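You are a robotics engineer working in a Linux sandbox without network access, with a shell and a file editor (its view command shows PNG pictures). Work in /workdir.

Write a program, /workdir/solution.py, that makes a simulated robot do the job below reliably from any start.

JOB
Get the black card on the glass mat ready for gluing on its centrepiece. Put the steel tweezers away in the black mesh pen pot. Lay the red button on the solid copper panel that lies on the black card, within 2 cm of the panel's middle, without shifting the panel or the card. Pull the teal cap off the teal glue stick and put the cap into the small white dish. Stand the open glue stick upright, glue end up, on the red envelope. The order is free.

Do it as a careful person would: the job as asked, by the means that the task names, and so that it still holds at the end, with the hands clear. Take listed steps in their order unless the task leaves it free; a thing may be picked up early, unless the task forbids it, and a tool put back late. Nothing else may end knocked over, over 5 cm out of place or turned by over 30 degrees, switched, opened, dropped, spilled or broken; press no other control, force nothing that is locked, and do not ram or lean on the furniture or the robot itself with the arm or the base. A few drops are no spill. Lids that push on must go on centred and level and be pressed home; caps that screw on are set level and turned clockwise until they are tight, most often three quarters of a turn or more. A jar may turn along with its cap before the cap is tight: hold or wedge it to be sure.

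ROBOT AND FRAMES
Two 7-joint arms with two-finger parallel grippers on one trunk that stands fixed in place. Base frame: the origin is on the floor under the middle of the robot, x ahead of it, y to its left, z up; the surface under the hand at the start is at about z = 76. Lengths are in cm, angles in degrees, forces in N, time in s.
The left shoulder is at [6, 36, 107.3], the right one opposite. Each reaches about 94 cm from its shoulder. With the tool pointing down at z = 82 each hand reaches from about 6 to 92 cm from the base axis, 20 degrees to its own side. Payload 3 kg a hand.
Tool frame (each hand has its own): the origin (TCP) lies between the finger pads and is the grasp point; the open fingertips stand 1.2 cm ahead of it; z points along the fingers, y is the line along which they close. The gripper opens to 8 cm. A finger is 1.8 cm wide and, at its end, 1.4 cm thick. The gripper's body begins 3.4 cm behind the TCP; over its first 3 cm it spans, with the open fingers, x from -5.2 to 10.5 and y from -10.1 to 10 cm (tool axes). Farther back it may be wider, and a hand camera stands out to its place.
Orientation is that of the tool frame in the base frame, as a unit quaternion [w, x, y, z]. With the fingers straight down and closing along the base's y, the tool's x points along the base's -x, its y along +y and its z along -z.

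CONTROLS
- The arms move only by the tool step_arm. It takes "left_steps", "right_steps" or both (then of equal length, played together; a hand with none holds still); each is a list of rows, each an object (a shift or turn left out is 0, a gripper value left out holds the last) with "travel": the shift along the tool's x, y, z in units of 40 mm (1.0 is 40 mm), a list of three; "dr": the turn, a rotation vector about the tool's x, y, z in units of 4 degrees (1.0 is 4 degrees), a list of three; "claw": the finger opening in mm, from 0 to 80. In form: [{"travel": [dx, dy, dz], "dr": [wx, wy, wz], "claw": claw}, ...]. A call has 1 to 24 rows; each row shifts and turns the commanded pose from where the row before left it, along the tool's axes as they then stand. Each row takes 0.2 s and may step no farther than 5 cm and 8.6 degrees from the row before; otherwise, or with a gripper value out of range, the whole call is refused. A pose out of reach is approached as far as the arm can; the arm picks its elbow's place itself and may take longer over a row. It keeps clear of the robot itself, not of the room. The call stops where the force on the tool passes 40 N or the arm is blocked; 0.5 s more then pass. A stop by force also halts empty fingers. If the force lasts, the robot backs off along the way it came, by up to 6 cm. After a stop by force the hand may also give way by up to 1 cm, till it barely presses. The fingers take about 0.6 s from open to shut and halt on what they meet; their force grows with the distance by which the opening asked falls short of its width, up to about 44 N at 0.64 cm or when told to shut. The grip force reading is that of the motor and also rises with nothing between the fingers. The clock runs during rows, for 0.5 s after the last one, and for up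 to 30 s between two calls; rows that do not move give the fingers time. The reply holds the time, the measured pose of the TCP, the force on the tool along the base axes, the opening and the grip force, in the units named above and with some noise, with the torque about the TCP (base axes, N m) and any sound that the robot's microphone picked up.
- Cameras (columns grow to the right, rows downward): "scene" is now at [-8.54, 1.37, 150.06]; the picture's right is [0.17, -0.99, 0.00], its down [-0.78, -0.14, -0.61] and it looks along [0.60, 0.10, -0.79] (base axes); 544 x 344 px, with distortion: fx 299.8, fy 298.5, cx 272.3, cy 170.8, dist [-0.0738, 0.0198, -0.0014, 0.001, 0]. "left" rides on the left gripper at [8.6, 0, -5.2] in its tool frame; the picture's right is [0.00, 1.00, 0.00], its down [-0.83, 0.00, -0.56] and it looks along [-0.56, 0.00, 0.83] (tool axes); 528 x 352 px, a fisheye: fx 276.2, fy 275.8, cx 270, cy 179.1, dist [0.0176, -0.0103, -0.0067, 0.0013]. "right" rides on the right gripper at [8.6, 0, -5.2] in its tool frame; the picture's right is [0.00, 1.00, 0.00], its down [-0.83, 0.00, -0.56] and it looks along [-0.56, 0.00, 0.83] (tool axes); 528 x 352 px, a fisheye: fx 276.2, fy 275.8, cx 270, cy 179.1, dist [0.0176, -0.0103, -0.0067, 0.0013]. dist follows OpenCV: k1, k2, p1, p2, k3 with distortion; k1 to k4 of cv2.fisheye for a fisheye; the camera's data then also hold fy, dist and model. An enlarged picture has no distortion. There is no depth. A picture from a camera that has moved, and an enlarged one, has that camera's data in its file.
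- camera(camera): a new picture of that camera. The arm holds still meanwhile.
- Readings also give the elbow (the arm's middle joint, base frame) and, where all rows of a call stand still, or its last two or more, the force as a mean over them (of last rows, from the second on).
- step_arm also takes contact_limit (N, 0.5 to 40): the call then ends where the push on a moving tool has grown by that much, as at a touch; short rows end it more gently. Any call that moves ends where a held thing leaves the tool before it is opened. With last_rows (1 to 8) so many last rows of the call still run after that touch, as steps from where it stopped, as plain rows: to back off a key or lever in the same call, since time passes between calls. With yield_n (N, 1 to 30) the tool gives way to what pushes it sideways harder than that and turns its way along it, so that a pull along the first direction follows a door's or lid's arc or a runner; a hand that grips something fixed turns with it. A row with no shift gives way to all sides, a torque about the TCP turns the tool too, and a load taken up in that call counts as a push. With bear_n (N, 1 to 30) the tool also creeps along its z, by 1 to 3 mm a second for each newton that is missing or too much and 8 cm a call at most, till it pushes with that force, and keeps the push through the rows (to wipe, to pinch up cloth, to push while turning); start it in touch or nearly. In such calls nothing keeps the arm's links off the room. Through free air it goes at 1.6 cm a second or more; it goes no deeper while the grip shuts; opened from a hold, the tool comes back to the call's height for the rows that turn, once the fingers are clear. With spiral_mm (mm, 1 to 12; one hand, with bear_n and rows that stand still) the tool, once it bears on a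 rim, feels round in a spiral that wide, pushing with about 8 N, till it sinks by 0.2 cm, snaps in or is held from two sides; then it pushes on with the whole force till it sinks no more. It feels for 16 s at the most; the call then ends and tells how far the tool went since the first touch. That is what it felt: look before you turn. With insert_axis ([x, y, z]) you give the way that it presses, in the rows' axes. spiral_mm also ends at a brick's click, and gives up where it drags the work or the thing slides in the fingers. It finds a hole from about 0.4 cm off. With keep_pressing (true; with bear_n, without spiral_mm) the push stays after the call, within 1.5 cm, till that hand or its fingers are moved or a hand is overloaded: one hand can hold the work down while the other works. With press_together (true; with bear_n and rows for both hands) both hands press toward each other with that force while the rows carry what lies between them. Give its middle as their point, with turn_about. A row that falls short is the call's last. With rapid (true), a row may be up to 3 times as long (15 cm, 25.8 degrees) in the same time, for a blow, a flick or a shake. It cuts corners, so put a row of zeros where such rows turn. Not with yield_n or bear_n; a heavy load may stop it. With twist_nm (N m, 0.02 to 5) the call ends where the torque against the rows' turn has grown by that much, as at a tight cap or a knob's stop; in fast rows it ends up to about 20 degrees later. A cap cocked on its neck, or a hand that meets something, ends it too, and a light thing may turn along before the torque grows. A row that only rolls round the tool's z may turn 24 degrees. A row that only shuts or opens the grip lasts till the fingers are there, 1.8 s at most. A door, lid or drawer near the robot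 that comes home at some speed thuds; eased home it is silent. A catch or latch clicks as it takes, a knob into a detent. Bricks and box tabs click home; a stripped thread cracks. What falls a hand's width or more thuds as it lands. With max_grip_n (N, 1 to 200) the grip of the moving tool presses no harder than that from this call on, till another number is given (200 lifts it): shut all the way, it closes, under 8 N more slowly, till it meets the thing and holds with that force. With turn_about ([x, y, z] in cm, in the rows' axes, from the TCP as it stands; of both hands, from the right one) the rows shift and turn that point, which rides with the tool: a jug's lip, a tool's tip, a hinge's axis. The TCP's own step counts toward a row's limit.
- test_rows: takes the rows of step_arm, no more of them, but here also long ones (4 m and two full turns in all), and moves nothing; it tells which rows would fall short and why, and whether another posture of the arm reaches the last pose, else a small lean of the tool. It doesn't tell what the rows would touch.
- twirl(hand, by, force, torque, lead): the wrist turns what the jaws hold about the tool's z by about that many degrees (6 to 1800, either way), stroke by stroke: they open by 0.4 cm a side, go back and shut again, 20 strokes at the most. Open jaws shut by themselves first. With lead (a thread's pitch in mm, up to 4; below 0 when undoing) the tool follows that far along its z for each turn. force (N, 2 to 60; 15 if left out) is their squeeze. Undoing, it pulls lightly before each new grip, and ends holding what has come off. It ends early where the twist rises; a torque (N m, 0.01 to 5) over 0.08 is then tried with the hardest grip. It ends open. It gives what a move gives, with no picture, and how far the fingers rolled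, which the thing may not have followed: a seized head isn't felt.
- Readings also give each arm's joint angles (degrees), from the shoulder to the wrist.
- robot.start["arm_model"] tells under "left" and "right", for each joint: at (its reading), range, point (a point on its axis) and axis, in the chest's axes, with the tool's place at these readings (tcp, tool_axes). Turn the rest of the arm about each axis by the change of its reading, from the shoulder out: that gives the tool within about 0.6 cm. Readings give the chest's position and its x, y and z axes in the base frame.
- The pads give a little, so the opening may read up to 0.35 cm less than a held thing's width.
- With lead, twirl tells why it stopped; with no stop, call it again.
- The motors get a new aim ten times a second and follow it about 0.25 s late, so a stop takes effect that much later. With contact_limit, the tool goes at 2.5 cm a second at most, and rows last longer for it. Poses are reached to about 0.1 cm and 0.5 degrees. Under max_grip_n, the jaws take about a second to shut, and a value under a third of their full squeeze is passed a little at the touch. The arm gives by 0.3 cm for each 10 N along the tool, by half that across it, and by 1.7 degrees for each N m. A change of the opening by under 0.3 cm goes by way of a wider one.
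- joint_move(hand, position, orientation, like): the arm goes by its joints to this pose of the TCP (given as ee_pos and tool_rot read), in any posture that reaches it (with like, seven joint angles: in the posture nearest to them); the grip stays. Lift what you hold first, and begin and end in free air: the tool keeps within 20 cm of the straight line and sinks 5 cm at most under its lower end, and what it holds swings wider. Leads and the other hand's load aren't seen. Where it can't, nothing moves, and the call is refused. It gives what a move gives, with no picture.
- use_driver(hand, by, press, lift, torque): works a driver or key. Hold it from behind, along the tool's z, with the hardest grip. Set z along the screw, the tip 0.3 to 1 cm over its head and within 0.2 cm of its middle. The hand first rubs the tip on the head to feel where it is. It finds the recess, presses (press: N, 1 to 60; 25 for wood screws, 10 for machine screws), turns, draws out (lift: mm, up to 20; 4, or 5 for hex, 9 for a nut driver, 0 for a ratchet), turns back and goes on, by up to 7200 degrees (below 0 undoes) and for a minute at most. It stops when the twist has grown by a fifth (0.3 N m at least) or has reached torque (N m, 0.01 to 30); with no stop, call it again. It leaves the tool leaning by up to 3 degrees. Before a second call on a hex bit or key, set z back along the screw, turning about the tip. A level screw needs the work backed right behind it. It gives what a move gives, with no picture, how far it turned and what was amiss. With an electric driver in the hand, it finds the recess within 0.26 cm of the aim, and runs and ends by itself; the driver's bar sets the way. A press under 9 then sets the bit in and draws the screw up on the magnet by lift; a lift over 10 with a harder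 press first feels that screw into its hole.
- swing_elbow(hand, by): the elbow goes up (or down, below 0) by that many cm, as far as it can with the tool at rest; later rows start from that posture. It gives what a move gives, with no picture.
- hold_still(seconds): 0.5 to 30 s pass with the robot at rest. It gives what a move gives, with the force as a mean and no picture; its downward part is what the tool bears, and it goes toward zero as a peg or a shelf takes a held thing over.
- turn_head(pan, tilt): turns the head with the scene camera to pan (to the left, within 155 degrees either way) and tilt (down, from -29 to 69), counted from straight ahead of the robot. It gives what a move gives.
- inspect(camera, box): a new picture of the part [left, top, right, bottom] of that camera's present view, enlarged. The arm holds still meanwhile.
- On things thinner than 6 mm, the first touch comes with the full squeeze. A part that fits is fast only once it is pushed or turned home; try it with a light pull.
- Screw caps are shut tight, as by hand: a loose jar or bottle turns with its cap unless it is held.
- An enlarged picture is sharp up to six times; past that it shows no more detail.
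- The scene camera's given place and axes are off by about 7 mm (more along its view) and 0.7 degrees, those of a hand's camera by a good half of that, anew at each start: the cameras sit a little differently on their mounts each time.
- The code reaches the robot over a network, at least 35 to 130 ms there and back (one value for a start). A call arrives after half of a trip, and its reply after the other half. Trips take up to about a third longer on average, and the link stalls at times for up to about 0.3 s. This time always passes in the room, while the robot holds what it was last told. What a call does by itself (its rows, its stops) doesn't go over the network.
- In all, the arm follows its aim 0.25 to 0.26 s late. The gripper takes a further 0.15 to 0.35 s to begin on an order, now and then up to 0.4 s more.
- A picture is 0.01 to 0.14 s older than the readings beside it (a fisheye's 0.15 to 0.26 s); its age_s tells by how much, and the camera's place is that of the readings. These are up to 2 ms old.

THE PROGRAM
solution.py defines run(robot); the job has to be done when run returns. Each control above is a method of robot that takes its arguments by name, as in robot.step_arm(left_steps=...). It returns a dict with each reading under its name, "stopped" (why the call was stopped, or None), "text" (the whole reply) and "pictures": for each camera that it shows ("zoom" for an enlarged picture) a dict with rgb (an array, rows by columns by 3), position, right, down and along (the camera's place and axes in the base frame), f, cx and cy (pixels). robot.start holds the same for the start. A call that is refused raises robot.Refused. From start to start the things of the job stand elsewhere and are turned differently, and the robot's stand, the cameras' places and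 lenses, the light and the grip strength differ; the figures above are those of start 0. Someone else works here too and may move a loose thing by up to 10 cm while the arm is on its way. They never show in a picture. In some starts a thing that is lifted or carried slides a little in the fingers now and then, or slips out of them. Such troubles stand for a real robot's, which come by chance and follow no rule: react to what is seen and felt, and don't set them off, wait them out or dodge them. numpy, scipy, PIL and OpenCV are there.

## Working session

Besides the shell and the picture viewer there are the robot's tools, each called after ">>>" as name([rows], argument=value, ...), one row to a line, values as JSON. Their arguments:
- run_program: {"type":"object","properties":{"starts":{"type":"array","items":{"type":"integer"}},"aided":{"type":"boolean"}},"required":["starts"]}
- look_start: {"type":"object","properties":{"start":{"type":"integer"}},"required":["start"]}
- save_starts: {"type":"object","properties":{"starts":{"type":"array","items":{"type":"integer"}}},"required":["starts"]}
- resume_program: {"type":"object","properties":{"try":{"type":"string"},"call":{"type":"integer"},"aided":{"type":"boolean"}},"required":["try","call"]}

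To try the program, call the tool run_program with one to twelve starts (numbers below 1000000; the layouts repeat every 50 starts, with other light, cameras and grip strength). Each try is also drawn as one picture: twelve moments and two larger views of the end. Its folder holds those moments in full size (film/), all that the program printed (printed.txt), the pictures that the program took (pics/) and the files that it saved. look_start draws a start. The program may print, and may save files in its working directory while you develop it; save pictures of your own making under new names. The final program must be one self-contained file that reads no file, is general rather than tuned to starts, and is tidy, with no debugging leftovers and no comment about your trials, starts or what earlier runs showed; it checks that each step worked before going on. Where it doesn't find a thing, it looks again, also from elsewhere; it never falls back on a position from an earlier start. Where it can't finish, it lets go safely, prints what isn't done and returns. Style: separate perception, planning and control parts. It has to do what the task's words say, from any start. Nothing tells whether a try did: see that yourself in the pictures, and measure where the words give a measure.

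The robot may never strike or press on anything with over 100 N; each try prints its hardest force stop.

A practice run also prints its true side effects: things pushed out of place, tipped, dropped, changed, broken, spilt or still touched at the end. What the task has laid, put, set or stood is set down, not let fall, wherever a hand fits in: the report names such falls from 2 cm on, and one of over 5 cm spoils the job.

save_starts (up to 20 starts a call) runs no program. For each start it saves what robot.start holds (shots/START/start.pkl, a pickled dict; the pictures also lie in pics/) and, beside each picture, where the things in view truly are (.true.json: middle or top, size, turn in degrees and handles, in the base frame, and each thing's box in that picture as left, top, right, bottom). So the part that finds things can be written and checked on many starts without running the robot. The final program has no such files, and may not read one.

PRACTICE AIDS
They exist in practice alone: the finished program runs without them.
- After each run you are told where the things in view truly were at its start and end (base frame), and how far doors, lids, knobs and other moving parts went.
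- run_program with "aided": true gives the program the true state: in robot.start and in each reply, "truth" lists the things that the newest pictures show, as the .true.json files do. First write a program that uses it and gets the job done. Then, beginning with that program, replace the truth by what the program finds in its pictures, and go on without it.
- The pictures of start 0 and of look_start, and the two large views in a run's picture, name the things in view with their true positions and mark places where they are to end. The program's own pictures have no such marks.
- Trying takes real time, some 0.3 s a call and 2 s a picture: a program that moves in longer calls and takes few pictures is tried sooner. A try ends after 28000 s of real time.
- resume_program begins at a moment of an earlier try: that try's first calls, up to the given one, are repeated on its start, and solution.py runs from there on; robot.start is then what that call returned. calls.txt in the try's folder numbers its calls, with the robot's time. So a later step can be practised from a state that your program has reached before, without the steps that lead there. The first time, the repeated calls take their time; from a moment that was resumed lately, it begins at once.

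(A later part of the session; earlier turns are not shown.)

>>> run_program(starts=[614,615,616,617,618,619,620,621,622,623,624,625])

```text
start 614: the program ran to its end; ended at 289 s after 146 calls; force stops 0; side effects: none; picture: runs/050_start614/film.png
truly, at the start (base frame, cm): steel craft tweezers middle [86.6, -12.1, 76.8], turned -122.0 degrees; pen pot middle [48.3, 9.6, 80.9], turned -12.0 degrees; button middle [53.1, 17.0, 76.2], turned -116.0 degrees; copper spacer panel middle [68.7, 9.5, 76.6], turned -93.0 degrees; glue stick middle [55.0, -18.0, 80.3], turned -90.0 degrees; small dish middle [73.2, -16.4, 77.7], turned -94.0 degrees; red envelope middle [39.8, 22.0, 76.0], turned -7.0 degrees; glue stick cap middle [55.0, -18.0, 84.1], turned -90.0 degrees; red gel pen cap middle [51.9, 9.4, 86.7], turned -12.0 degrees; yellow gel pen cap middle [51.7, 8.3, 86.8], turned -12.0 degrees; red gel pen middle [49.1, 10.0, 82.3], turned -12.0 degrees; yellow gel pen middle [48.9, 8.9, 82.3], turned -12.0 degrees; black card panel middle [68.7, 9.7, 76.5], turned -94.0 degrees; copper art deco frame middle [69.6, -0.4, 76.5], turned -95.0 degrees; white background panel middle [71.5, -30.0, 76.0], turned -92.0 degrees; clear glue cap middle [82.7, 21.1, 78.1], turned -90.0 degrees
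truly, at the end (base frame, cm): steel craft tweezers middle [49.7, 7.5, 82.1], turned -162.0 degrees; pen pot middle [48.3, 9.6, 80.9], turned -12.0 degrees; button middle [68.7, 9.3, 76.8], turned -102.0 degrees; copper spacer panel middle [68.7, 9.5, 76.6], turned -93.0 degrees; glue stick middle [39.8, 22.2, 80.4], turned -120.0 degrees; small dish middle [73.2, -16.4, 77.7], turned -94.0 degrees; red envelope middle [39.8, 22.0, 76.0], turned -7.0 degrees; craft glue bottle middle [52.7, -62.0, 77.5], turned -90.0 degrees; cream card base middle [67.5, -45.5, 76.0], turned -88.0 degrees; white insert paper middle [69.0, -65.5, 76.0]; ruler middle [61.5, 82.0, 76.1], turned -89.0 degrees
truly, parts that move: tweezer leg turns from 0 (shut) to 4 (open) degrees: -0 at the start, -0 to -0 on the way, -0 at the end; sliding press bed slides from 0 (shut) to 170 (open) mm: 0 at the start, 0 to 0 on the way, 0 at the end; press crank turns from 0 (shut) to 360 (open) degrees: 0 at the start, 0 to 0 on the way, 0 at the end
holding the button
set the button down
holding the tweezers
set the tweezers down
holding the stick
pulled the cap off
set the stick down
set the cap down
done: the button on the middle of the copper panel
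done: the tweezers in the pen pot
done: the open glue stick upright on the envelope
done: the cap in the dish

start 615: the program ran to its end; ended at 270 s after 143 calls; force stops 0; side effects: none; picture: runs/050_start615/film.png
truly, at the start (base frame, cm): steel craft tweezers middle [71.6, -12.1, 76.8], turned -122.0 degrees; pen pot middle [34.3, -8.4, 80.9], turned -154.0 degrees; button middle [38.7, 30.3, 76.2], turned -8.0 degrees; copper spacer panel middle [53.7, 9.5, 76.6], turned -93.0 degrees; glue stick middle [40.0, -18.0, 80.3], turned -90.0 degrees; small dish middle [49.8, -12.4, 77.7], turned 0.0 degrees; red envelope middle [25.8, 15.9, 76.0], turned -135.0 degrees; glue stick cap middle [40.0, -18.0, 84.1], turned -90.0 degrees; red gel pen cap middle [31.3, -10.4, 86.7], turned -154.0 degrees; yellow gel pen cap middle [30.9, -9.5, 86.8], turned -154.0 degrees; red gel pen middle [33.9, -9.2, 82.3], turned -154.0 degrees; yellow gel pen middle [33.4, -8.2, 82.3], turned -154.0 degrees; white background panel middle [56.5, -30.0, 76.0], turned -92.0 degrees; black card panel middle [53.7, 9.7, 76.5], turned -94.0 degrees; clear glue cap middle [67.7, 21.1, 78.1], turned -90.0 degrees; cream greeting label middle [65.5, -28.5, 76.0], turned -87.0 degrees
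truly, at the end (base frame, cm): steel craft tweezers middle [34.7, -6.9, 81.4], turned 174.0 degrees; pen pot middle [34.3, -8.4, 80.9], turned -154.0 degrees; button middle [53.9, 9.6, 76.8], turned -49.0 degrees; copper spacer panel middle [53.7, 9.5, 76.6], turned -93.0 degrees; glue stick middle [25.8, 16.5, 80.4], turned 150.0 degrees; small dish middle [49.8, -12.4, 77.7], turned 0.0 degrees; red envelope middle [25.8, 15.9, 76.0], turned -135.0 degrees; craft glue bottle middle [37.7, -62.0, 77.5], turned -90.0 degrees; cream card base middle [52.5, -45.5, 76.0], turned -88.0 degrees; white insert paper middle [54.0, -65.5, 76.0]; sliding press bed middle [64.4, 60.0, 81.3], slid to 0.0 (shut 0.0, open 17.0); ruler middle [46.5, 82.0, 76.1], turned -89.0 degrees; press crank middle [72.0, 56.8, 85.1], turned to 0.0 degrees (shut 0.0, open 360.0); white background panel middle [56.5, -30.0, 76.0], turned -92.0 degrees; red mounting card middle [60.0, 76.5, 76.0], turned -96.0 degrees; kraft gift tag middle [65.5, -38.5, 76.0], turned -94.0 degrees
truly, parts that move: sliding press bed slides from 0 (shut) to 170 (open) mm: 0 at the start, 0 to 0 on the way, 0 at the end; press crank turns from 0 (shut) to 360 (open) degrees: 0 at the start, 0 to 0 on the way, 0 at the end; tweezer leg turns from 0 (shut) to 4 (open) degrees: -0 at the start, -0 to -0 on the way, -0 at the end
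holding the button
set the button down
holding the tweezers
set the tweezers down
holding the stick
pulled the cap off
set the stick down
set the cap down
done: the button on the middle of the copper panel
done: the tweezers in the pen pot
done: the open glue stick upright on the envelope
done: the cap in the dish

start 616: the program ran to its end; ended at 371 s after 185 calls; force stops 0; side effects: none; picture: runs/050_start616/film.png
truly, at the start (base frame, cm): steel craft tweezers middle [71.6, -7.2, 76.8], turned -122.0 degrees; pen pot middle [29.5, -18.1, 80.9], turned 53.0 degrees; button middle [25.6, 29.9, 76.2], turned 54.0 degrees; copper spacer panel middle [53.7, 14.5, 76.6], turned -93.0 degrees; glue stick middle [40.0, -13.0, 80.3], turned -90.0 degrees; small dish middle [56.5, -8.9, 77.7], turned -133.0 degrees; red envelope middle [31.8, 19.2, 76.0], turned -11.0 degrees; yellow gel pen cap middle [32.1, -15.6, 86.8], turned 53.0 degrees; red gel pen cap middle [31.2, -14.9, 86.7], turned 53.0 degrees; glue stick cap middle [40.0, -13.0, 84.1], turned -90.0 degrees; yellow gel pen middle [30.4, -17.9, 82.3], turned 53.0 degrees; red gel pen middle [29.5, -17.2, 82.3], turned 53.0 degrees; black card panel middle [53.7, 14.7, 76.5], turned -94.0 degrees; copper art deco frame middle [54.6, 4.6, 76.5], turned -95.0 degrees; clear glue cap middle [67.7, 26.1, 78.1], turned -90.0 degrees; glass craft mat middle [64.1, 14.7, 76.2], turned -90.0 degrees
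truly, at the end (base frame, cm): steel craft tweezers middle [32.2, -19.0, 82.4], turned 147.0 degrees; pen pot middle [29.5, -18.1, 80.9], turned 53.0 degrees; button middle [53.5, 14.5, 76.8], turned 4.0 degrees; copper spacer panel middle [53.7, 14.5, 76.6], turned -94.0 degrees; glue stick middle [31.8, 19.0, 80.4], turned 26.0 degrees; small dish middle [56.5, -8.9, 77.7], turned -133.0 degrees; red envelope middle [31.8, 19.2, 76.0], turned -11.0 degrees; craft glue bottle middle [37.7, -57.0, 77.5], turned -90.0 degrees; white insert paper middle [54.0, -60.5, 76.0]; cream card base middle [52.5, -40.5, 76.0], turned -88.0 degrees; sliding press bed middle [64.4, 65.0, 81.3], slid to 0.0 (shut 0.0, open 17.0); tweezer leg middle [32.4, -18.8, 82.8], turned to -0.0 degrees (shut 0.0, open 4.0); press crank middle [72.0, 61.8, 85.1], turned to 0.0 degrees (shut 0.0, open 360.0); yellow gel pen middle [30.4, -17.9, 82.2], turned 52.0 degrees; yellow gel pen cap middle [32.1, -15.6, 86.7], turned 52.0 degrees; lid middle [73.0, -57.0, 81.5], turned -90.0 degrees
truly, parts that move: sliding press bed slides from 0 (shut) to 170 (open) mm: 0 at the start, 0 to 0 on the way, 0 at the end; press crank turns from 0 (shut) to 360 (open) degrees: 0 at the start, 0 to 0 on the way, 0 at the end; tweezer leg turns from 0 (shut) to 4 (open) degrees: -0 at the start, -0 to 0.1 on the way, -0 at the end
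setback: the button slipped out of the fingers
setback: the right arm was stopped (stopped (right hand): the held thing left the tool; the commanded pose is now the measured one)
holding the button
set the button down
holding the tweezers
set the tweezers down
holding the stick
pulled the cap off
set the stick down
set the cap down
done: the button on the middle of the copper panel
done: the tweezers in the pen pot
done: the open glue stick upright on the envelope
done: the cap in the dish

start 617: the program ran to its end; ended at 343 s after 173 calls; force stops 0; side effects: none; picture: runs/050_start617/film.png
truly, at the start (base frame, cm): steel craft tweezers middle [86.6, -12.2, 76.8], turned -122.0 degrees; pen pot middle [38.2, -16.4, 80.9], turned 162.0 degrees; button middle [57.7, 23.4, 76.2], turned -178.0 degrees; copper spacer panel middle [68.7, 9.5, 76.6], turned -93.0 degrees; glue stick middle [55.0, -18.0, 80.3], turned -90.0 degrees; small dish middle [69.6, -15.2, 77.7], turned 34.0 degrees; red envelope middle [46.0, 35.4, 76.0], turned -133.0 degrees; glue stick cap middle [55.0, -18.0, 84.1], turned -90.0 degrees; short lamp head middle [80.8, -27.5, 133.6], turned to 0.0 degrees (shut -60.0, open 60.0); yellow gel pen cap middle [35.0, -14.8, 86.8], turned 162.0 degrees; red gel pen cap middle [34.6, -15.8, 86.7], turned 162.0 degrees; yellow gel pen middle [37.7, -15.7, 82.3], turned 162.0 degrees; red gel pen middle [37.3, -16.7, 82.3], turned 162.0 degrees; white background panel middle [71.5, -30.0, 76.0], turned -92.0 degrees; copper art deco frame middle [69.6, -0.4, 76.5], turned -95.0 degrees; cream greeting label middle [80.5, -28.5, 76.0], turned -87.0 degrees
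truly, at the end (base frame, cm): steel craft tweezers middle [37.6, -14.7, 82.2], turned 54.0 degrees; pen pot middle [38.2, -16.3, 80.9], turned 162.0 degrees; button middle [68.8, 9.6, 76.8], turned 138.0 degrees; copper spacer panel middle [68.7, 9.5, 76.6], turned -93.0 degrees; glue stick middle [46.0, 35.6, 80.4], turned -48.0 degrees; small dish middle [69.6, -15.2, 77.7], turned 34.0 degrees; red envelope middle [46.0, 35.4, 76.0], turned -133.0 degrees; craft glue bottle middle [52.7, -62.0, 77.5], turned -90.0 degrees; red gel pen cap middle [34.6, -15.8, 86.7], turned 160.0 degrees; cream card base middle [67.5, -45.5, 76.0], turned -88.0 degrees; yellow gel pen cap middle [34.9, -14.8, 86.7], turned 158.0 degrees; red gel pen middle [37.3, -16.6, 82.3], turned 160.0 degrees; white insert paper middle [69.0, -65.5, 76.0]; yellow gel pen middle [37.6, -15.6, 82.2], turned 158.0 degrees; tweezer leg middle [37.8, -14.5, 82.7], turned to -0.0 degrees (shut 0.0, open 4.0); ruler middle [61.5, 82.0, 76.1], turned -89.0 degrees
truly, parts that move: short lamp head turns from -60 (shut) to 60 (open) degrees: 0 at the start, 0 to 0 on the way, 0 at the end; tweezer leg turns from 0 (shut) to 4 (open) degrees: -0 at the start, -0 to 0.1 on the way, -0 at the end; sliding press bed slides from 0 (shut) to 170 (open) mm: 0 at the start, 0 to 0 on the way, 0 at the end; press crank turns from 0 (shut) to 360 (open) degrees: 0 at the start, 0 to 0 on the way, 0 at the end
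holding the button
set the button down
things have changed on the way to the tweezers; planning anew
holding the tweezers
set the tweezers down
holding the stick
pulled the cap off
setback: the stick slipped out of the fingers
set the cap down
holding the stick
set the stick down
done: the button on the middle of the copper panel
done: the tweezers in the pen pot
done: the open glue stick upright on the envelope
done: the cap in the dish

start 618: the program ran to its end; ended at 447 s after 213 calls; force stops 0; side effects: none; picture: runs/050_start618/film.png
truly, at the start (base frame, cm): steel craft tweezers middle [71.6, -7.2, 76.8], turned -122.0 degrees; pen pot middle [28.7, -21.8, 80.9], turned 52.0 degrees; button middle [19.8, 23.3, 76.2], turned 145.0 degrees; copper spacer panel middle [53.7, 14.5, 76.6], turned -93.0 degrees; glue stick middle [40.0, -13.0, 80.3], turned -90.0 degrees; small dish middle [56.4, -10.2, 77.7], turned -97.0 degrees; red envelope middle [26.6, 13.9, 76.0], turned -14.0 degrees; yellow gel pen cap middle [31.3, -19.3, 86.8], turned 52.0 degrees; glue stick cap middle [40.0, -13.0, 84.1], turned -90.0 degrees; red gel pen cap middle [30.5, -18.7, 86.7], turned 52.0 degrees; black card panel middle [53.7, 14.7, 76.5], turned -94.0 degrees; clear glue cap middle [67.7, 26.1, 78.1], turned -90.0 degrees; copper art deco frame middle [54.6, 4.6, 76.5], turned -95.0 degrees; glass craft mat middle [64.1, 14.7, 76.2], turned -90.0 degrees; yellow gel pen middle [29.6, -21.6, 82.3], turned 52.0 degrees; red gel pen middle [28.7, -20.9, 82.3], turned 52.0 degrees
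truly, at the end (base frame, cm): steel craft tweezers middle [34.0, -9.6, 76.6], turned 104.0 degrees; pen pot middle [28.7, -21.9, 80.9], turned 51.0 degrees; button middle [53.6, 14.5, 76.8], turned 122.0 degrees; copper spacer panel middle [53.7, 14.5, 76.6], turned -94.0 degrees; glue stick middle [26.8, 14.4, 80.4], turned 178.0 degrees; small dish middle [56.4, -10.2, 77.7], turned -97.0 degrees; red envelope middle [26.6, 13.9, 76.0], turned -14.0 degrees; craft glue bottle middle [37.7, -57.0, 77.5], turned -90.0 degrees; white insert paper middle [54.0, -60.5, 76.0]; cream card base middle [52.5, -40.5, 76.0], turned -88.0 degrees; sliding press bed middle [64.4, 65.0, 81.3], slid to 0.0 (shut 0.0, open 17.0); yellow gel pen cap middle [31.3, -19.4, 86.7], turned 51.0 degrees; yellow gel pen middle [29.6, -21.6, 82.2], turned 51.0 degrees; red gel pen cap middle [30.5, -18.7, 86.7], turned 52.0 degrees; red gel pen middle [28.7, -21.0, 82.2], turned 52.0 degrees; press crank middle [72.0, 61.8, 85.1], turned to 0.0 degrees (shut 0.0, open 360.0)
truly, parts that move: sliding press bed slides from 0 (shut) to 170 (open) mm: 0 at the start, 0 to 0 on the way, 0 at the end; press crank turns from 0 (shut) to 360 (open) degrees: 0 at the start, 0 to 0 on the way, 0 at the end; tweezer leg turns from 0 (shut) to 4 (open) degrees: -0 at the start, -0 to -0 on the way, -0 at the end
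things have changed on the way to the button; planning anew
holding the button
set the button down
holding the tweezers
setback: the tweezers slipped out of the fingers
the tweezers is nowhere to be seen
holding the stick
pulled the cap off
set the stick down
set the cap down
the tweezers is nowhere to be seen
done: the button on the middle of the copper panel
NOT done: the tweezers in the pen pot
done: the open glue stick upright on the envelope
done: the cap in the dish

start 619: the program ran to its end; ended at 281 s after 145 calls; force stops 0; side effects: none; picture: runs/050_start619/film.png
truly, at the start (base frame, cm): steel craft tweezers middle [71.6, -7.2, 76.8], turned -122.0 degrees; pen pot middle [32.8, -22.4, 80.9], turned 135.0 degrees; button middle [35.6, 35.6, 76.2], turned -1.0 degrees; copper spacer panel middle [53.7, 14.5, 76.6], turned -93.0 degrees; glue stick middle [40.0, -13.0, 80.3], turned -90.0 degrees; small dish middle [57.3, -7.2, 77.7], turned 102.0 degrees; red envelope middle [28.9, 22.2, 76.0], turned 54.0 degrees; glue stick cap middle [40.0, -13.0, 84.1], turned -90.0 degrees; yellow gel pen cap middle [30.7, -19.5, 86.8], turned 135.0 degrees; red gel pen cap middle [29.9, -20.2, 86.7], turned 135.0 degrees; yellow gel pen middle [32.7, -21.5, 82.3], turned 135.0 degrees; red gel pen middle [31.9, -22.3, 82.3], turned 135.0 degrees; white background panel middle [56.5, -25.0, 76.0], turned -92.0 degrees; cream greeting label middle [65.5, -23.5, 76.0], turned -87.0 degrees; copper art deco frame middle [54.6, 4.6, 76.5], turned -95.0 degrees; clear glue cap middle [67.7, 26.1, 78.1], turned -90.0 degrees
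truly, at the end (base frame, cm): steel craft tweezers middle [34.3, -22.8, 81.5], turned 76.0 degrees; pen pot middle [32.8, -22.3, 80.9], turned 135.0 degrees; button middle [53.8, 14.6, 76.8], turned -22.0 degrees; copper spacer panel middle [53.7, 14.5, 76.6], turned -93.0 degrees; glue stick middle [29.0, 22.1, 80.4], turned 28.0 degrees; small dish middle [57.3, -7.2, 77.7], turned 102.0 degrees; red envelope middle [28.9, 22.2, 76.0], turned 54.0 degrees; craft glue bottle middle [37.7, -57.0, 77.5], turned -90.0 degrees; white insert paper middle [54.0, -60.5, 76.0]; cream card base middle [52.5, -40.5, 76.0], turned -88.0 degrees; sliding press bed middle [64.4, 65.0, 81.3], slid to 0.0 (shut 0.0, open 17.0); tweezer leg middle [34.2, -22.8, 82.0], turned to -0.0 degrees (shut 0.0, open 4.0); red gel pen middle [31.9, -22.2, 82.2], turned 135.0 degrees; red gel pen cap middle [30.0, -20.2, 86.7], turned 135.0 degrees; yellow gel pen middle [32.7, -21.5, 82.2], turned 131.0 degrees; yellow gel pen cap middle [30.6, -19.5, 86.7], turned 131.0 degrees
truly, parts that move: sliding press bed slides from 0 (shut) to 170 (open) mm: 0 at the start, 0 to 0 on the way, 0 at the end; press crank turns from 0 (shut) to 360 (open) degrees: 0 at the start, 0 to 0 on the way, 0 at the end; tweezer leg turns from 0 (shut) to 4 (open) degrees: -0 at the start, -0 to 0.2 on the way, -0 at the end
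holding the button
set the button down
holding the tweezers
set the tweezers down
holding the stick
pulled the cap off
set the stick down
set the cap down
done: the button on the middle of the copper panel
done: the tweezers in the pen pot
done: the open glue stick upright on the envelope
done: the cap in the dish

start 620: the program ran to its end; ended at 325 s after 169 calls; force stops 0; side effects: none; picture: runs/050_start620/film.png
truly, at the start (base frame, cm): steel craft tweezers middle [71.6, -2.2, 76.8], turned -122.0 degrees; pen pot middle [24.7, -12.4, 80.9], turned -22.0 degrees; button middle [37.2, 33.9, 76.2], turned 91.0 degrees; copper spacer panel middle [53.7, 19.5, 76.6], turned -93.0 degrees; glue stick middle [40.0, -8.0, 80.3], turned -90.0 degrees; small dish middle [57.3, -4.7, 77.7], turned -171.0 degrees; red envelope middle [23.6, 17.0, 76.0], turned 91.0 degrees; glue stick cap middle [40.0, -8.0, 84.1], turned -90.0 degrees; red gel pen cap middle [28.2, -13.3, 86.7], turned -22.0 degrees; yellow gel pen cap middle [27.8, -14.3, 86.8], turned -22.0 degrees; red gel pen middle [25.6, -12.2, 82.3], turned -22.0 degrees; yellow gel pen middle [25.2, -13.2, 82.3], turned -22.0 degrees; white background panel middle [56.5, -20.0, 76.0], turned -92.0 degrees; clear glue cap middle [67.7, 31.1, 78.1], turned -90.0 degrees; black card panel middle [53.7, 19.7, 76.5], turned -94.0 degrees; cream card base middle [52.5, -35.5, 76.0], turned -88.0 degrees
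truly, at the end (base frame, cm): steel craft tweezers middle [23.9, -11.4, 81.5], turned 47.0 degrees; pen pot middle [24.8, -12.3, 80.9], turned -22.0 degrees; button middle [53.6, 19.4, 76.8], turned 61.0 degrees; copper spacer panel middle [53.7, 19.5, 76.6], turned -93.0 degrees; glue stick middle [24.4, 17.2, 80.4], turned 120.0 degrees; small dish middle [57.3, -4.7, 77.7], turned -171.0 degrees; red envelope middle [23.6, 17.0, 76.0], turned 91.0 degrees; craft glue bottle middle [37.7, -52.0, 77.5], turned -90.0 degrees; white insert paper middle [54.0, -55.5, 76.0]; cream card base middle [52.5, -35.5, 76.0], turned -88.0 degrees; sliding press bed middle [64.4, 70.0, 81.3], slid to 0.0 (shut 0.0, open 17.0); press crank middle [72.0, 66.8, 85.1], turned to 0.0 degrees (shut 0.0, open 360.0); lid middle [73.0, -52.0, 81.5], turned -90.0 degrees; yellow gel pen cap middle [27.8, -14.2, 86.8], turned -21.0 degrees; gold beads jar middle [73.0, -52.0, 78.9], turned -90.0 degrees; red gel pen cap middle [28.2, -13.4, 86.7], turned -17.0 degrees
truly, parts that move: sliding press bed slides from 0 (shut) to 170 (open) mm: 0 at the start, 0 to 0 on the way, 0 at the end; press crank turns from 0 (shut) to 360 (open) degrees: 0 at the start, 0 to 0 on the way, 0 at the end; tweezer leg turns from 0 (shut) to 4 (open) degrees: -0 at the start, -0 to 0.1 on the way, -0 at the end
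holding the button
set the button down
holding the tweezers
set the tweezers down
holding the stick
pulled the cap off
things have changed on the way to the envelope; planning anew
things have changed on the way to the envelope; planning anew
set the stick down
things have changed on the way to the dish; planning anew
things have changed on the way to the dish; planning anew
set the cap down
done: the button on the middle of the copper panel
done: the tweezers in the pen pot
done: the open glue stick upright on the envelope
done: the cap in the dish

start 621: the program ran to its end; ended at 292 s after 148 calls; force stops 0; side effects: none; picture: runs/050_start621/film.png
truly, at the start (base frame, cm): steel craft tweezers middle [71.6, -12.1, 76.8], turned -122.0 degrees; pen pot middle [38.8, 12.5, 80.9], turned 73.0 degrees; button middle [40.5, 29.5, 76.2], turned -174.0 degrees; copper spacer panel middle [53.7, 9.5, 76.6], turned -93.0 degrees; glue stick middle [40.0, -18.0, 80.3], turned -90.0 degrees; small dish middle [51.3, -14.8, 77.7], turned 71.0 degrees; red envelope middle [27.2, -2.8, 76.0], turned -151.0 degrees; glue stick cap middle [40.0, -18.0, 84.1], turned -90.0 degrees; yellow gel pen cap middle [40.4, 15.7, 86.8], turned 73.0 degrees; red gel pen cap middle [39.4, 16.1, 86.7], turned 73.0 degrees; short lamp head middle [65.8, -27.5, 133.6], turned to 0.0 degrees (shut -60.0, open 60.0); white background panel middle [56.5, -30.0, 76.0], turned -92.0 degrees; yellow gel pen middle [39.5, 13.0, 82.3], turned 73.0 degrees; red gel pen middle [38.5, 13.4, 82.3], turned 73.0 degrees; copper art deco frame middle [54.6, -0.4, 76.5], turned -95.0 degrees; cream greeting label middle [65.5, -28.5, 76.0], turned -87.0 degrees
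truly, at the end (base frame, cm): steel craft tweezers middle [38.9, 10.8, 81.6], turned 3.0 degrees; pen pot middle [38.8, 12.5, 80.9], turned 73.0 degrees; button middle [53.8, 9.6, 76.8], turned 172.0 degrees; copper spacer panel middle [53.7, 9.5, 76.6], turned -93.0 degrees; glue stick middle [27.0, -3.0, 80.4], turned -45.0 degrees; small dish middle [51.3, -14.8, 77.7], turned 71.0 degrees; red envelope middle [27.2, -2.8, 76.0], turned -151.0 degrees; craft glue bottle middle [37.7, -62.0, 77.5], turned -90.0 degrees; cream card base middle [52.5, -45.5, 76.0], turned -88.0 degrees; white insert paper middle [54.0, -65.5, 76.0]; sliding press bed middle [64.4, 60.0, 81.3], slid to 0.0 (shut 0.0, open 17.0); ruler middle [46.5, 82.0, 76.1], turned -89.0 degrees; press crank middle [72.0, 56.8, 85.1], turned to 0.0 degrees (shut 0.0, open 360.0); white background panel middle [56.5, -30.0, 76.0], turned -92.0 degrees; red gel pen cap middle [39.4, 16.1, 86.7], turned 72.0 degrees; yellow gel pen cap middle [40.3, 15.8, 86.8], turned 70.0 degrees
truly, parts that move: short lamp head turns from -60 (shut) to 60 (open) degrees: 0 at the start, 0 to 0 on the way, 0 at the end; sliding press bed slides from 0 (shut) to 170 (open) mm: 0 at the start, 0 to 0 on the way, 0 at the end; press crank turns from 0 (shut) to 360 (open) degrees: 0 at the start, 0 to 0 on the way, 0 at the end; tweezer leg turns from 0 (shut) to 4 (open) degrees: -0 at the start, -0 to 0.1 on the way, -0 at the end
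holding the button
set the button down
holding the tweezers
set the tweezers down
holding the stick
pulled the cap off
set the stick down
set the cap down
done: the button on the middle of the copper panel
done: the tweezers in the pen pot
done: the open glue stick upright on the envelope
done: the cap in the dish

start 622: the program ran to its end; ended at 285 s after 145 calls; force stops 0; side effects: none; picture: runs/050_start622/film.png
truly, at the start (base frame, cm): steel craft tweezers middle [71.6, -2.2, 76.8], turned -122.0 degrees; pen pot middle [36.7, -18.5, 80.9], turned 128.0 degrees; button middle [36.1, 25.2, 76.2], turned 179.0 degrees; copper spacer panel middle [53.7, 19.5, 76.6], turned -93.0 degrees; glue stick middle [40.0, -8.0, 80.3], turned -90.0 degrees; small dish middle [52.5, -3.0, 77.7], turned -90.0 degrees; red envelope middle [25.2, 28.0, 76.0], turned 157.0 degrees; glue stick cap middle [40.0, -8.0, 84.1], turned -90.0 degrees; yellow gel pen cap middle [34.9, -15.4, 86.8], turned 128.0 degrees; red gel pen cap middle [34.1, -16.0, 86.7], turned 128.0 degrees; yellow gel pen middle [36.7, -17.6, 82.3], turned 128.0 degrees; red gel pen middle [35.8, -18.3, 82.3], turned 128.0 degrees; white background panel middle [56.5, -20.0, 76.0], turned -92.0 degrees; cream greeting label middle [65.5, -18.5, 76.0], turned -87.0 degrees; clear glue cap middle [67.7, 31.1, 78.1], turned -90.0 degrees; tweezer leg middle [71.8, -1.8, 77.1], turned to -0.0 degrees (shut 0.0, open 4.0)
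truly, at the end (base frame, cm): steel craft tweezers middle [38.1, -19.2, 81.5], turned 70.0 degrees; pen pot middle [36.7, -18.5, 80.9], turned 128.0 degrees; button middle [53.6, 19.5, 76.8], turned 149.0 degrees; copper spacer panel middle [53.7, 19.5, 76.6], turned -93.0 degrees; glue stick middle [25.4, 28.0, 80.4], turned 44.0 degrees; small dish middle [52.5, -3.0, 77.7], turned -90.0 degrees; red envelope middle [25.2, 28.0, 76.0], turned 157.0 degrees; craft glue bottle middle [37.7, -52.0, 77.5], turned -90.0 degrees; white insert paper middle [54.0, -55.5, 76.0]; cream card base middle [52.5, -35.5, 76.0], turned -88.0 degrees; sliding press bed middle [64.4, 70.0, 81.3], slid to 0.0 (shut 0.0, open 17.0); tweezer leg middle [38.0, -19.1, 82.0], turned to -0.0 degrees (shut 0.0, open 4.0); red gel pen middle [35.8, -18.3, 82.2], turned 128.0 degrees; red gel pen cap middle [34.1, -16.0, 86.7], turned 128.0 degrees; yellow gel pen middle [36.6, -17.6, 82.2], turned 126.0 degrees; yellow gel pen cap middle [34.8, -15.4, 86.7], turned 126.0 degrees
truly, parts that move: tweezer leg turns from 0 (shut) to 4 (open) degrees: -0 at the start, -0 to 0.1 on the way, -0 at the end; sliding press bed slides from 0 (shut) to 170 (open) mm: 0 at the start, 0 to 0 on the way, 0 at the end; press crank turns from 0 (shut) to 360 (open) degrees: 0 at the start, 0 to 0 on the way, 0 at the end
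holding the button
set the button down
holding the tweezers
set the tweezers down
holding the stick
pulled the cap off
set the stick down
set the cap down
done: the button on the middle of the copper panel
done: the tweezers in the pen pot
done: the open glue stick upright on the envelope
done: the cap in the dish

start 623: the program ran to its end; ended at 319 s after 162 calls; force stops 0; side effects: none; picture: runs/050_start623/film.png
truly, at the start (base frame, cm): steel craft tweezers middle [71.6, -7.2, 76.8], turned -122.0 degrees; pen pot middle [27.9, -4.8, 80.9], turned 159.0 degrees; button middle [39.6, 30.6, 76.2], turned 84.0 degrees; copper spacer panel middle [53.7, 14.5, 76.6], turned -93.0 degrees; glue stick middle [40.0, -13.0, 80.3], turned -90.0 degrees; small dish middle [57.4, -9.3, 77.7], turned 163.0 degrees; red envelope middle [28.1, 18.7, 76.0], turned -89.0 degrees; glue stick cap middle [40.0, -13.0, 84.1], turned -90.0 degrees; red gel pen cap middle [24.4, -4.0, 86.7], turned 159.0 degrees; yellow gel pen cap middle [24.8, -3.0, 86.8], turned 159.0 degrees; red gel pen middle [27.0, -5.1, 82.3], turned 159.0 degrees; yellow gel pen middle [27.4, -4.0, 82.3], turned 159.0 degrees; white background panel middle [56.5, -25.0, 76.0], turned -92.0 degrees; clear glue cap middle [67.7, 26.1, 78.1], turned -90.0 degrees; cream greeting label middle [65.5, -23.5, 76.0], turned -87.0 degrees; copper offcut middle [71.3, 35.5, 76.6], turned 70.0 degrees
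truly, at the end (base frame, cm): steel craft tweezers middle [29.5, -4.5, 81.6], turned 101.0 degrees; pen pot middle [27.9, -4.8, 80.9], turned 159.0 degrees; button middle [53.6, 14.5, 76.8], turned 15.0 degrees; copper spacer panel middle [53.6, 14.5, 76.6], turned -94.0 degrees; glue stick middle [28.2, 18.7, 80.4], turned 135.0 degrees; small dish middle [57.4, -9.3, 77.7], turned 163.0 degrees; red envelope middle [28.1, 18.7, 76.0], turned -89.0 degrees; craft glue bottle middle [37.7, -57.0, 77.5], turned -90.0 degrees; white insert paper middle [54.0, -60.5, 76.0]; cream card base middle [52.5, -40.5, 76.0], turned -88.0 degrees; sliding press bed middle [64.4, 65.0, 81.3], slid to 0.0 (shut 0.0, open 17.0); press crank middle [72.0, 61.8, 85.1], turned to 0.0 degrees (shut 0.0, open 360.0); lid middle [73.0, -57.0, 81.5], turned -90.0 degrees; ruler middle [46.5, 87.0, 76.1], turned -89.0 degrees; white background panel middle [56.5, -25.0, 76.0], turned -92.0 degrees; gold beads jar middle [73.0, -57.0, 78.9], turned -90.0 degrees
truly, parts that move: sliding press bed slides from 0 (shut) to 170 (open) mm: 0 at the start, 0 to 0 on the way, 0 at the end; press crank turns from 0 (shut) to 360 (open) degrees: 0 at the start, 0 to 0 on the way, 0 at the end; tweezer leg turns from 0 (shut) to 4 (open) degrees: -0 at the start, -0 to 0.2 on the way, -0 at the end
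things have changed on the way to the button; planning anew
holding the button
set the button down
holding the tweezers
things have changed on the way to the pot; planning anew
set the tweezers down
holding the stick
pulled the cap off
set the stick down
set the cap down
done: the button on the middle of the copper panel
done: the tweezers in the pen pot
done: the open glue stick upright on the envelope
done: the cap in the dish

start 624: the program ran to its end; ended at 281 s after 147 calls; force stops 0; side effects: none; picture: runs/050_start624/film.png
truly, at the start (base frame, cm): steel craft tweezers middle [71.6, -2.2, 76.8], turned -122.0 degrees; pen pot middle [40.6, -17.3, 80.9], turned -129.0 degrees; button middle [29.7, 18.6, 76.2], turned -51.0 degrees; copper spacer panel middle [53.7, 19.5, 76.6], turned -93.0 degrees; glue stick middle [40.0, -8.0, 80.3], turned -90.0 degrees; small dish middle [57.3, -5.0, 77.7], turned 96.0 degrees; red envelope middle [35.6, 30.5, 76.0], turned -116.0 degrees; red gel pen cap middle [38.8, -20.4, 86.7], turned -129.0 degrees; yellow gel pen cap middle [38.0, -19.8, 86.8], turned -129.0 degrees; glue stick cap middle [40.0, -8.0, 84.1], turned -90.0 degrees; red gel pen middle [40.6, -18.2, 82.3], turned -129.0 degrees; yellow gel pen middle [39.7, -17.5, 82.3], turned -129.0 degrees; clear glue cap middle [67.7, 31.1, 78.1], turned -90.0 degrees; black card panel middle [53.7, 19.7, 76.5], turned -94.0 degrees; white background panel middle [56.5, -20.0, 76.0], turned -92.0 degrees; glass craft mat middle [64.1, 19.7, 76.2], turned -90.0 degrees
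truly, at the end (base frame, cm): steel craft tweezers middle [41.6, -19.0, 81.6], turned 32.0 degrees; pen pot middle [40.6, -17.3, 80.9], turned -129.0 degrees; button middle [53.4, 19.6, 76.8], turned -111.0 degrees; copper spacer panel middle [53.7, 19.5, 76.6], turned -93.0 degrees; glue stick middle [35.6, 30.4, 80.4], turned 60.0 degrees; small dish middle [57.3, -5.0, 77.7], turned 96.0 degrees; red envelope middle [35.6, 30.5, 76.0], turned -116.0 degrees; craft glue bottle middle [37.7, -52.0, 77.5], turned -90.0 degrees; white insert paper middle [54.0, -55.5, 76.0]; cream card base middle [52.5, -35.5, 76.0], turned -88.0 degrees; red gel pen cap middle [38.5, -20.3, 86.7], turned -128.0 degrees; yellow gel pen cap middle [37.8, -19.6, 86.7], turned -125.0 degrees; sliding press bed middle [64.4, 70.0, 81.3], slid to 0.0 (shut 0.0, open 17.0); tweezer leg middle [41.1, -19.2, 81.8], turned to -0.0 degrees (shut 0.0, open 4.0); press crank middle [72.0, 66.8, 85.1], turned to 0.0 degrees (shut 0.0, open 360.0); red gel pen middle [40.4, -18.1, 82.2], turned -128.0 degrees
truly, parts that move: sliding press bed slides from 0 (shut) to 170 (open) mm: 0 at the start, 0 to 0 on the way, 0 at the end; press crank turns from 0 (shut) to 360 (open) degrees: 0 at the start, 0 to 0 on the way, 0 at the end; tweezer leg turns from 0 (shut) to 4 (open) degrees: -0 at the start, -0 to 0.2 on the way, -0 at the end
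holding the button
set the button down
holding the tweezers
set the tweezers down
holding the stick
pulled the cap off
set the stick down
set the cap down
done: the button on the middle of the copper panel
done: the tweezers in the pen pot
done: the open glue stick upright on the envelope
done: the cap in the dish

start 625: the program ran to its end; ended at 292 s after 147 calls; force stops 0; side effects: none; picture: runs/050_start625/film.png
truly, at the start (base frame, cm): steel craft tweezers middle [71.6, -17.1, 76.8], turned -122.0 degrees; pen pot middle [35.8, 1.4, 80.9], turned -136.0 degrees; button middle [19.7, 15.0, 76.2], turned -63.0 degrees; copper spacer panel middle [53.7, 4.5, 76.6], turned -93.0 degrees; glue stick middle [40.0, -23.0, 80.3], turned -90.0 degrees; small dish middle [52.2, -19.0, 77.7], turned -108.0 degrees; red envelope middle [29.5, 26.4, 76.0], turned 149.0 degrees; glue stick cap middle [40.0, -23.0, 84.1], turned -90.0 degrees; clear glue cap middle [67.7, 16.1, 78.1], turned -90.0 degrees; glass craft mat middle [64.1, 4.7, 76.2], turned -90.0 degrees; black card panel middle [53.7, 4.7, 76.5], turned -94.0 degrees; copper tree base middle [73.0, 11.0, 76.6], turned -63.0 degrees; red gel pen cap middle [33.6, -1.4, 86.7], turned -136.0 degrees; copper offcut middle [71.3, 25.5, 76.6], turned 70.0 degrees; yellow gel pen cap middle [32.8, -0.7, 86.8], turned -136.0 degrees; copper offcut middle [73.9, 24.9, 76.7], turned -95.0 degrees
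truly, at the end (base frame, cm): steel craft tweezers middle [37.3, 2.4, 81.5], turned -64.0 degrees; pen pot middle [35.8, 1.4, 80.9], turned -136.0 degrees; button middle [53.6, 4.5, 76.8], turned -127.0 degrees; copper spacer panel middle [53.7, 4.5, 76.6], turned -93.0 degrees; glue stick middle [29.7, 26.8, 80.4], turned 120.0 degrees; small dish middle [52.2, -19.0, 77.7], turned -108.0 degrees; red envelope middle [29.5, 26.4, 76.0], turned 149.0 degrees; craft glue bottle middle [37.7, -67.0, 77.5], turned -90.0 degrees; cream card base middle [52.5, -50.5, 76.0], turned -88.0 degrees; sliding press bed middle [64.4, 55.0, 81.3], slid to 0.0 (shut 0.0, open 17.0); white insert paper middle [54.0, -70.5, 76.0]; ruler middle [46.5, 77.0, 76.1], turned -89.0 degrees; white background panel middle [56.5, -35.0, 76.0], turned -92.0 degrees; red mounting card middle [60.0, 71.5, 76.0], turned -96.0 degrees; press crank middle [72.0, 51.8, 85.1], turned to 0.0 degrees (shut 0.0, open 360.0); kraft gift tag middle [65.5, -43.5, 76.0], turned -94.0 degrees
truly, parts that move: sliding press bed slides from 0 (shut) to 170 (open) mm: 0 at the start, 0 to 0 on the way, 0 at the end; press crank turns from 0 (shut) to 360 (open) degrees: 0 at the start, 0 to 0 on the way, 0 at the end; tweezer leg turns from 0 (shut) to 4 (open) degrees: -0 at the start, -0 to 0.1 on the way, -0 at the end
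things have changed on the way to the button; planning anew
holding the button
set the button down
holding the tweezers
set the tweezers down
holding the stick
pulled the cap off
set the stick down
set the cap down
done: the button on the middle of the copper panel
done: the tweezers in the pen pot
done: the open glue stick upright on the envelope
done: the cap in the dish
```

```bash
cd /workdir; ls runs/050_start618 runs/050_start618/pics | head -150 | tr '\n' ' '; cat dev/pv.py; cat dev/py; cat dev/t60.py
```

```text
runs/050_start618: calls.txt film film.png pics printed.txt solution.py  runs/050_start618/pics: 000_left.json 000_left.png 000_right.json 000_right.png 000_scene.json 000_scene.png 006_left.json 006_left.png 008_left.json 008_left.png 012_left.json 012_left.png 018_right.json 018_right.png 020_right.json 020_right.png 023_right.json 023_right.png 027_right.json 027_right.png 031_right.json 031_right.png 034_right.json 034_right.png 038_right.json 038_right.png 041_right.json 041_right.png 048_right.json 048_right.png 051_right.json 051_right.png 058_right.json 058_right.png 066_right.json 066_right.png 069_right.json 069_right.png 081_right.json 081_right.png 082_left.json 082_left.png 099_left.json 099_left.png 102_left.json 102_left.png 105_left.json 105_left.png 111_right.json 111_right.png 114_right.json 114_right.png 116_right.json 116_right.png 119_right.json 119_right.png 123_left.json 123_left.png 126_left.json 126_left.png 128_left.json 128_left.png 132_left.json 132_left.png 135_left.json 135_left.png 139_right.json 139_right.png 142_right.json 142_right.png 144_right.json 144_right.png 148_right.json 148_right.png 152_right.json 152_right.png 154_right.json 154_right.png 163_right.json 163_right.png 164_left.json 164_left.png 175_left.json 175_left.png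 177_left.json 177_left.png 183_left.json 183_left.png 189_right.json 189_right.png 191_right.json 191_right.png 196_right.json 196_right.png 203_left.json 203_left.png 205_left.json 205_left.png 208_left.json 208_left.png 214_right.json 214_right.png 216_right.json 216_right.png 218_right.json 218_right.png 221_right.json 221_right.png 225_left.json 225_left.png 228_left.json 228_left.png 230_left.json 230_left.png 233_left.json 233_left.png 237_left.json 237_left.png 240_right.json 240_right.png 243_right.json 243_right.png 245_right.json 245_right.png 249_right.json 249_right.png # offline harness for perception
import sys,glob,time,pickle,os
sys.path.insert(0,'/workdir/dev')
from shots import load; from montage import montage
for f in ['src/a_common.py']+sorted(glob.glob('/workdir/src/b*.py'))+['src/c_planning.py','src/c2_grips.py','src/d_control.py']:
    exec(compile(open(os.path.join('/workdir',f)).read(),f,'exec'),globals())
exec(open('/workdir/dev/truth_eyes.py').read().split('class Eyes')[0])
time.sleep=lambda s:None
def runs(pat='0*'):
    return [os.path.basename(os.path.dirname(p)) for p in sorted(glob.glob(f'/workdir/runs/{pat}/shots.pkl')) if int(os.path.basename(os.path.dirname(p))[:3])>=9]
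class StubArm:
    def __init__(s,side,d): s.side=side; s.model=ArmModel(d['arm_model'][side],np.array(d['shots'][0]['state']['chest position']))
    def at(s,sh):
        st=sh['state']; s.pose=read_pose(st,s.side); s.gap=st[s.side+'_finger_gap']; s.posture=np.array(st[s.side+'_joint angles'],float)
        l=sh['loads'].get(s.side); s.load=Thing(l[0],l[1].copy(),l[2]) if l else None
    def held(s): return replace(s.load,pose=s.pose@s.load.pose)
class Replay:
    def __init__(s,run,cache=True):
        s.run=run; s.d=load(run); s.shots=s.d['shots']; s.arms={k:StubArm(k,s.d) for k in ('left','right')}; s.eyes=Eyes(s,list(s.arms.values())); s.queue=[]
        s.first=[i for i,_ in itertools.takewhile(lambda p: p[1]['stack'][-3]=='survey',enumerate(s.shots))]
        s.last=[i for i,_ in itertools.takewhile(lambda p: p[1]['stack'][-3]=='survey',reversed(list(enumerate(s.shots))))][::-1]
        p=f'runs/{run}/cal.pkl'
        if cache and os.path.exists(p):
            c,s.eyes.mat=pickle.load(open(p,'rb'))
            for k,(m,g) in c.items(): s.eyes.cameras[s.arms[k]].mount=m; s.eyes.cameras[s.arms[k]].gains=g
        else:
            s.eyes.calibrate([s.view(i) for i in s.first]); pickle.dump(({a.side:(c.mount,c.gains) for a,c in s.eyes.cameras.items()},s.eyes.mat),open(p,'wb'))
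    def camera(s,camera): sh=s.queue.pop(0); assert sh['side']==camera; return sh
    def goto(s,*idx):
        s.queue=[s.shots[i] for i in idx]
        for a in s.arms.values(): a.at(s.queue[0])
        return s.arms[s.queue[0]['side']]
    def view(s,i): return s.eyes.take(s.goto(i))
    def truth(s,idx):
        T={}
        for i in idx: T.update(s.shots[i]['truth'])
        return T
def rgb8(v): return np.clip(v.rgb*(0.5+0.5*v.open[...,None]),0,255).astype(np.uint8)[...,::-1].copy()
def draw(im,v,shape,pose,col=(0,255,0)):
    for p in v.project(carry(pose,outline(shape,pose,v)[0])):
        if np.abs(p).max()<2000: cv2.circle(im,(int(p[0]*8),int(p[1]*8)),6,col,-1,cv2.LINE_AA,3)
    return im

LOG=[]; _loc=locate
def locate(views,shape,*a):
    r=_loc(views,shape,*a); LOG.append((shape,)+tuple(r)); return r
#!/bin/bash
cd /workdir; OMP_NUM_THREADS=1 PYTHONPATH=dev:$PYTHONPATH exec python3 "$@"
from pv import *
R=Replay(sys.argv[1])
ims=[]
for i,sh in enumerate(R.shots):
    if sh['n'] in map(int,sys.argv[2:]):
        v=R.view(i); t=sh['truth'].get('steel craft tweezers'); print(sh['n'],t,sh['truth'].get('clear glue cap',{}).get('centre'))
        if not t: continue
        p=v.project(np.array(t['centre'])[None])[0].astype(int)
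        x0,y0=min(max(0,p[0]-90),528-180),min(max(0,p[1]-100),352-200)
        a=rgb8(v)[y0:y0+200,x0:x0+180]; b=(np.dstack([v.colours['steel']]*3)*255).astype(np.uint8)[y0:y0+200,x0:x0+180]
        ims+= [cv2.resize(a,None,fx=2,fy=2,interpolation=cv2.INTER_CUBIC),cv2.resize(b,None,fx=2,fy=2)]
montage(ims,4,'view/a.png',1.0)
```

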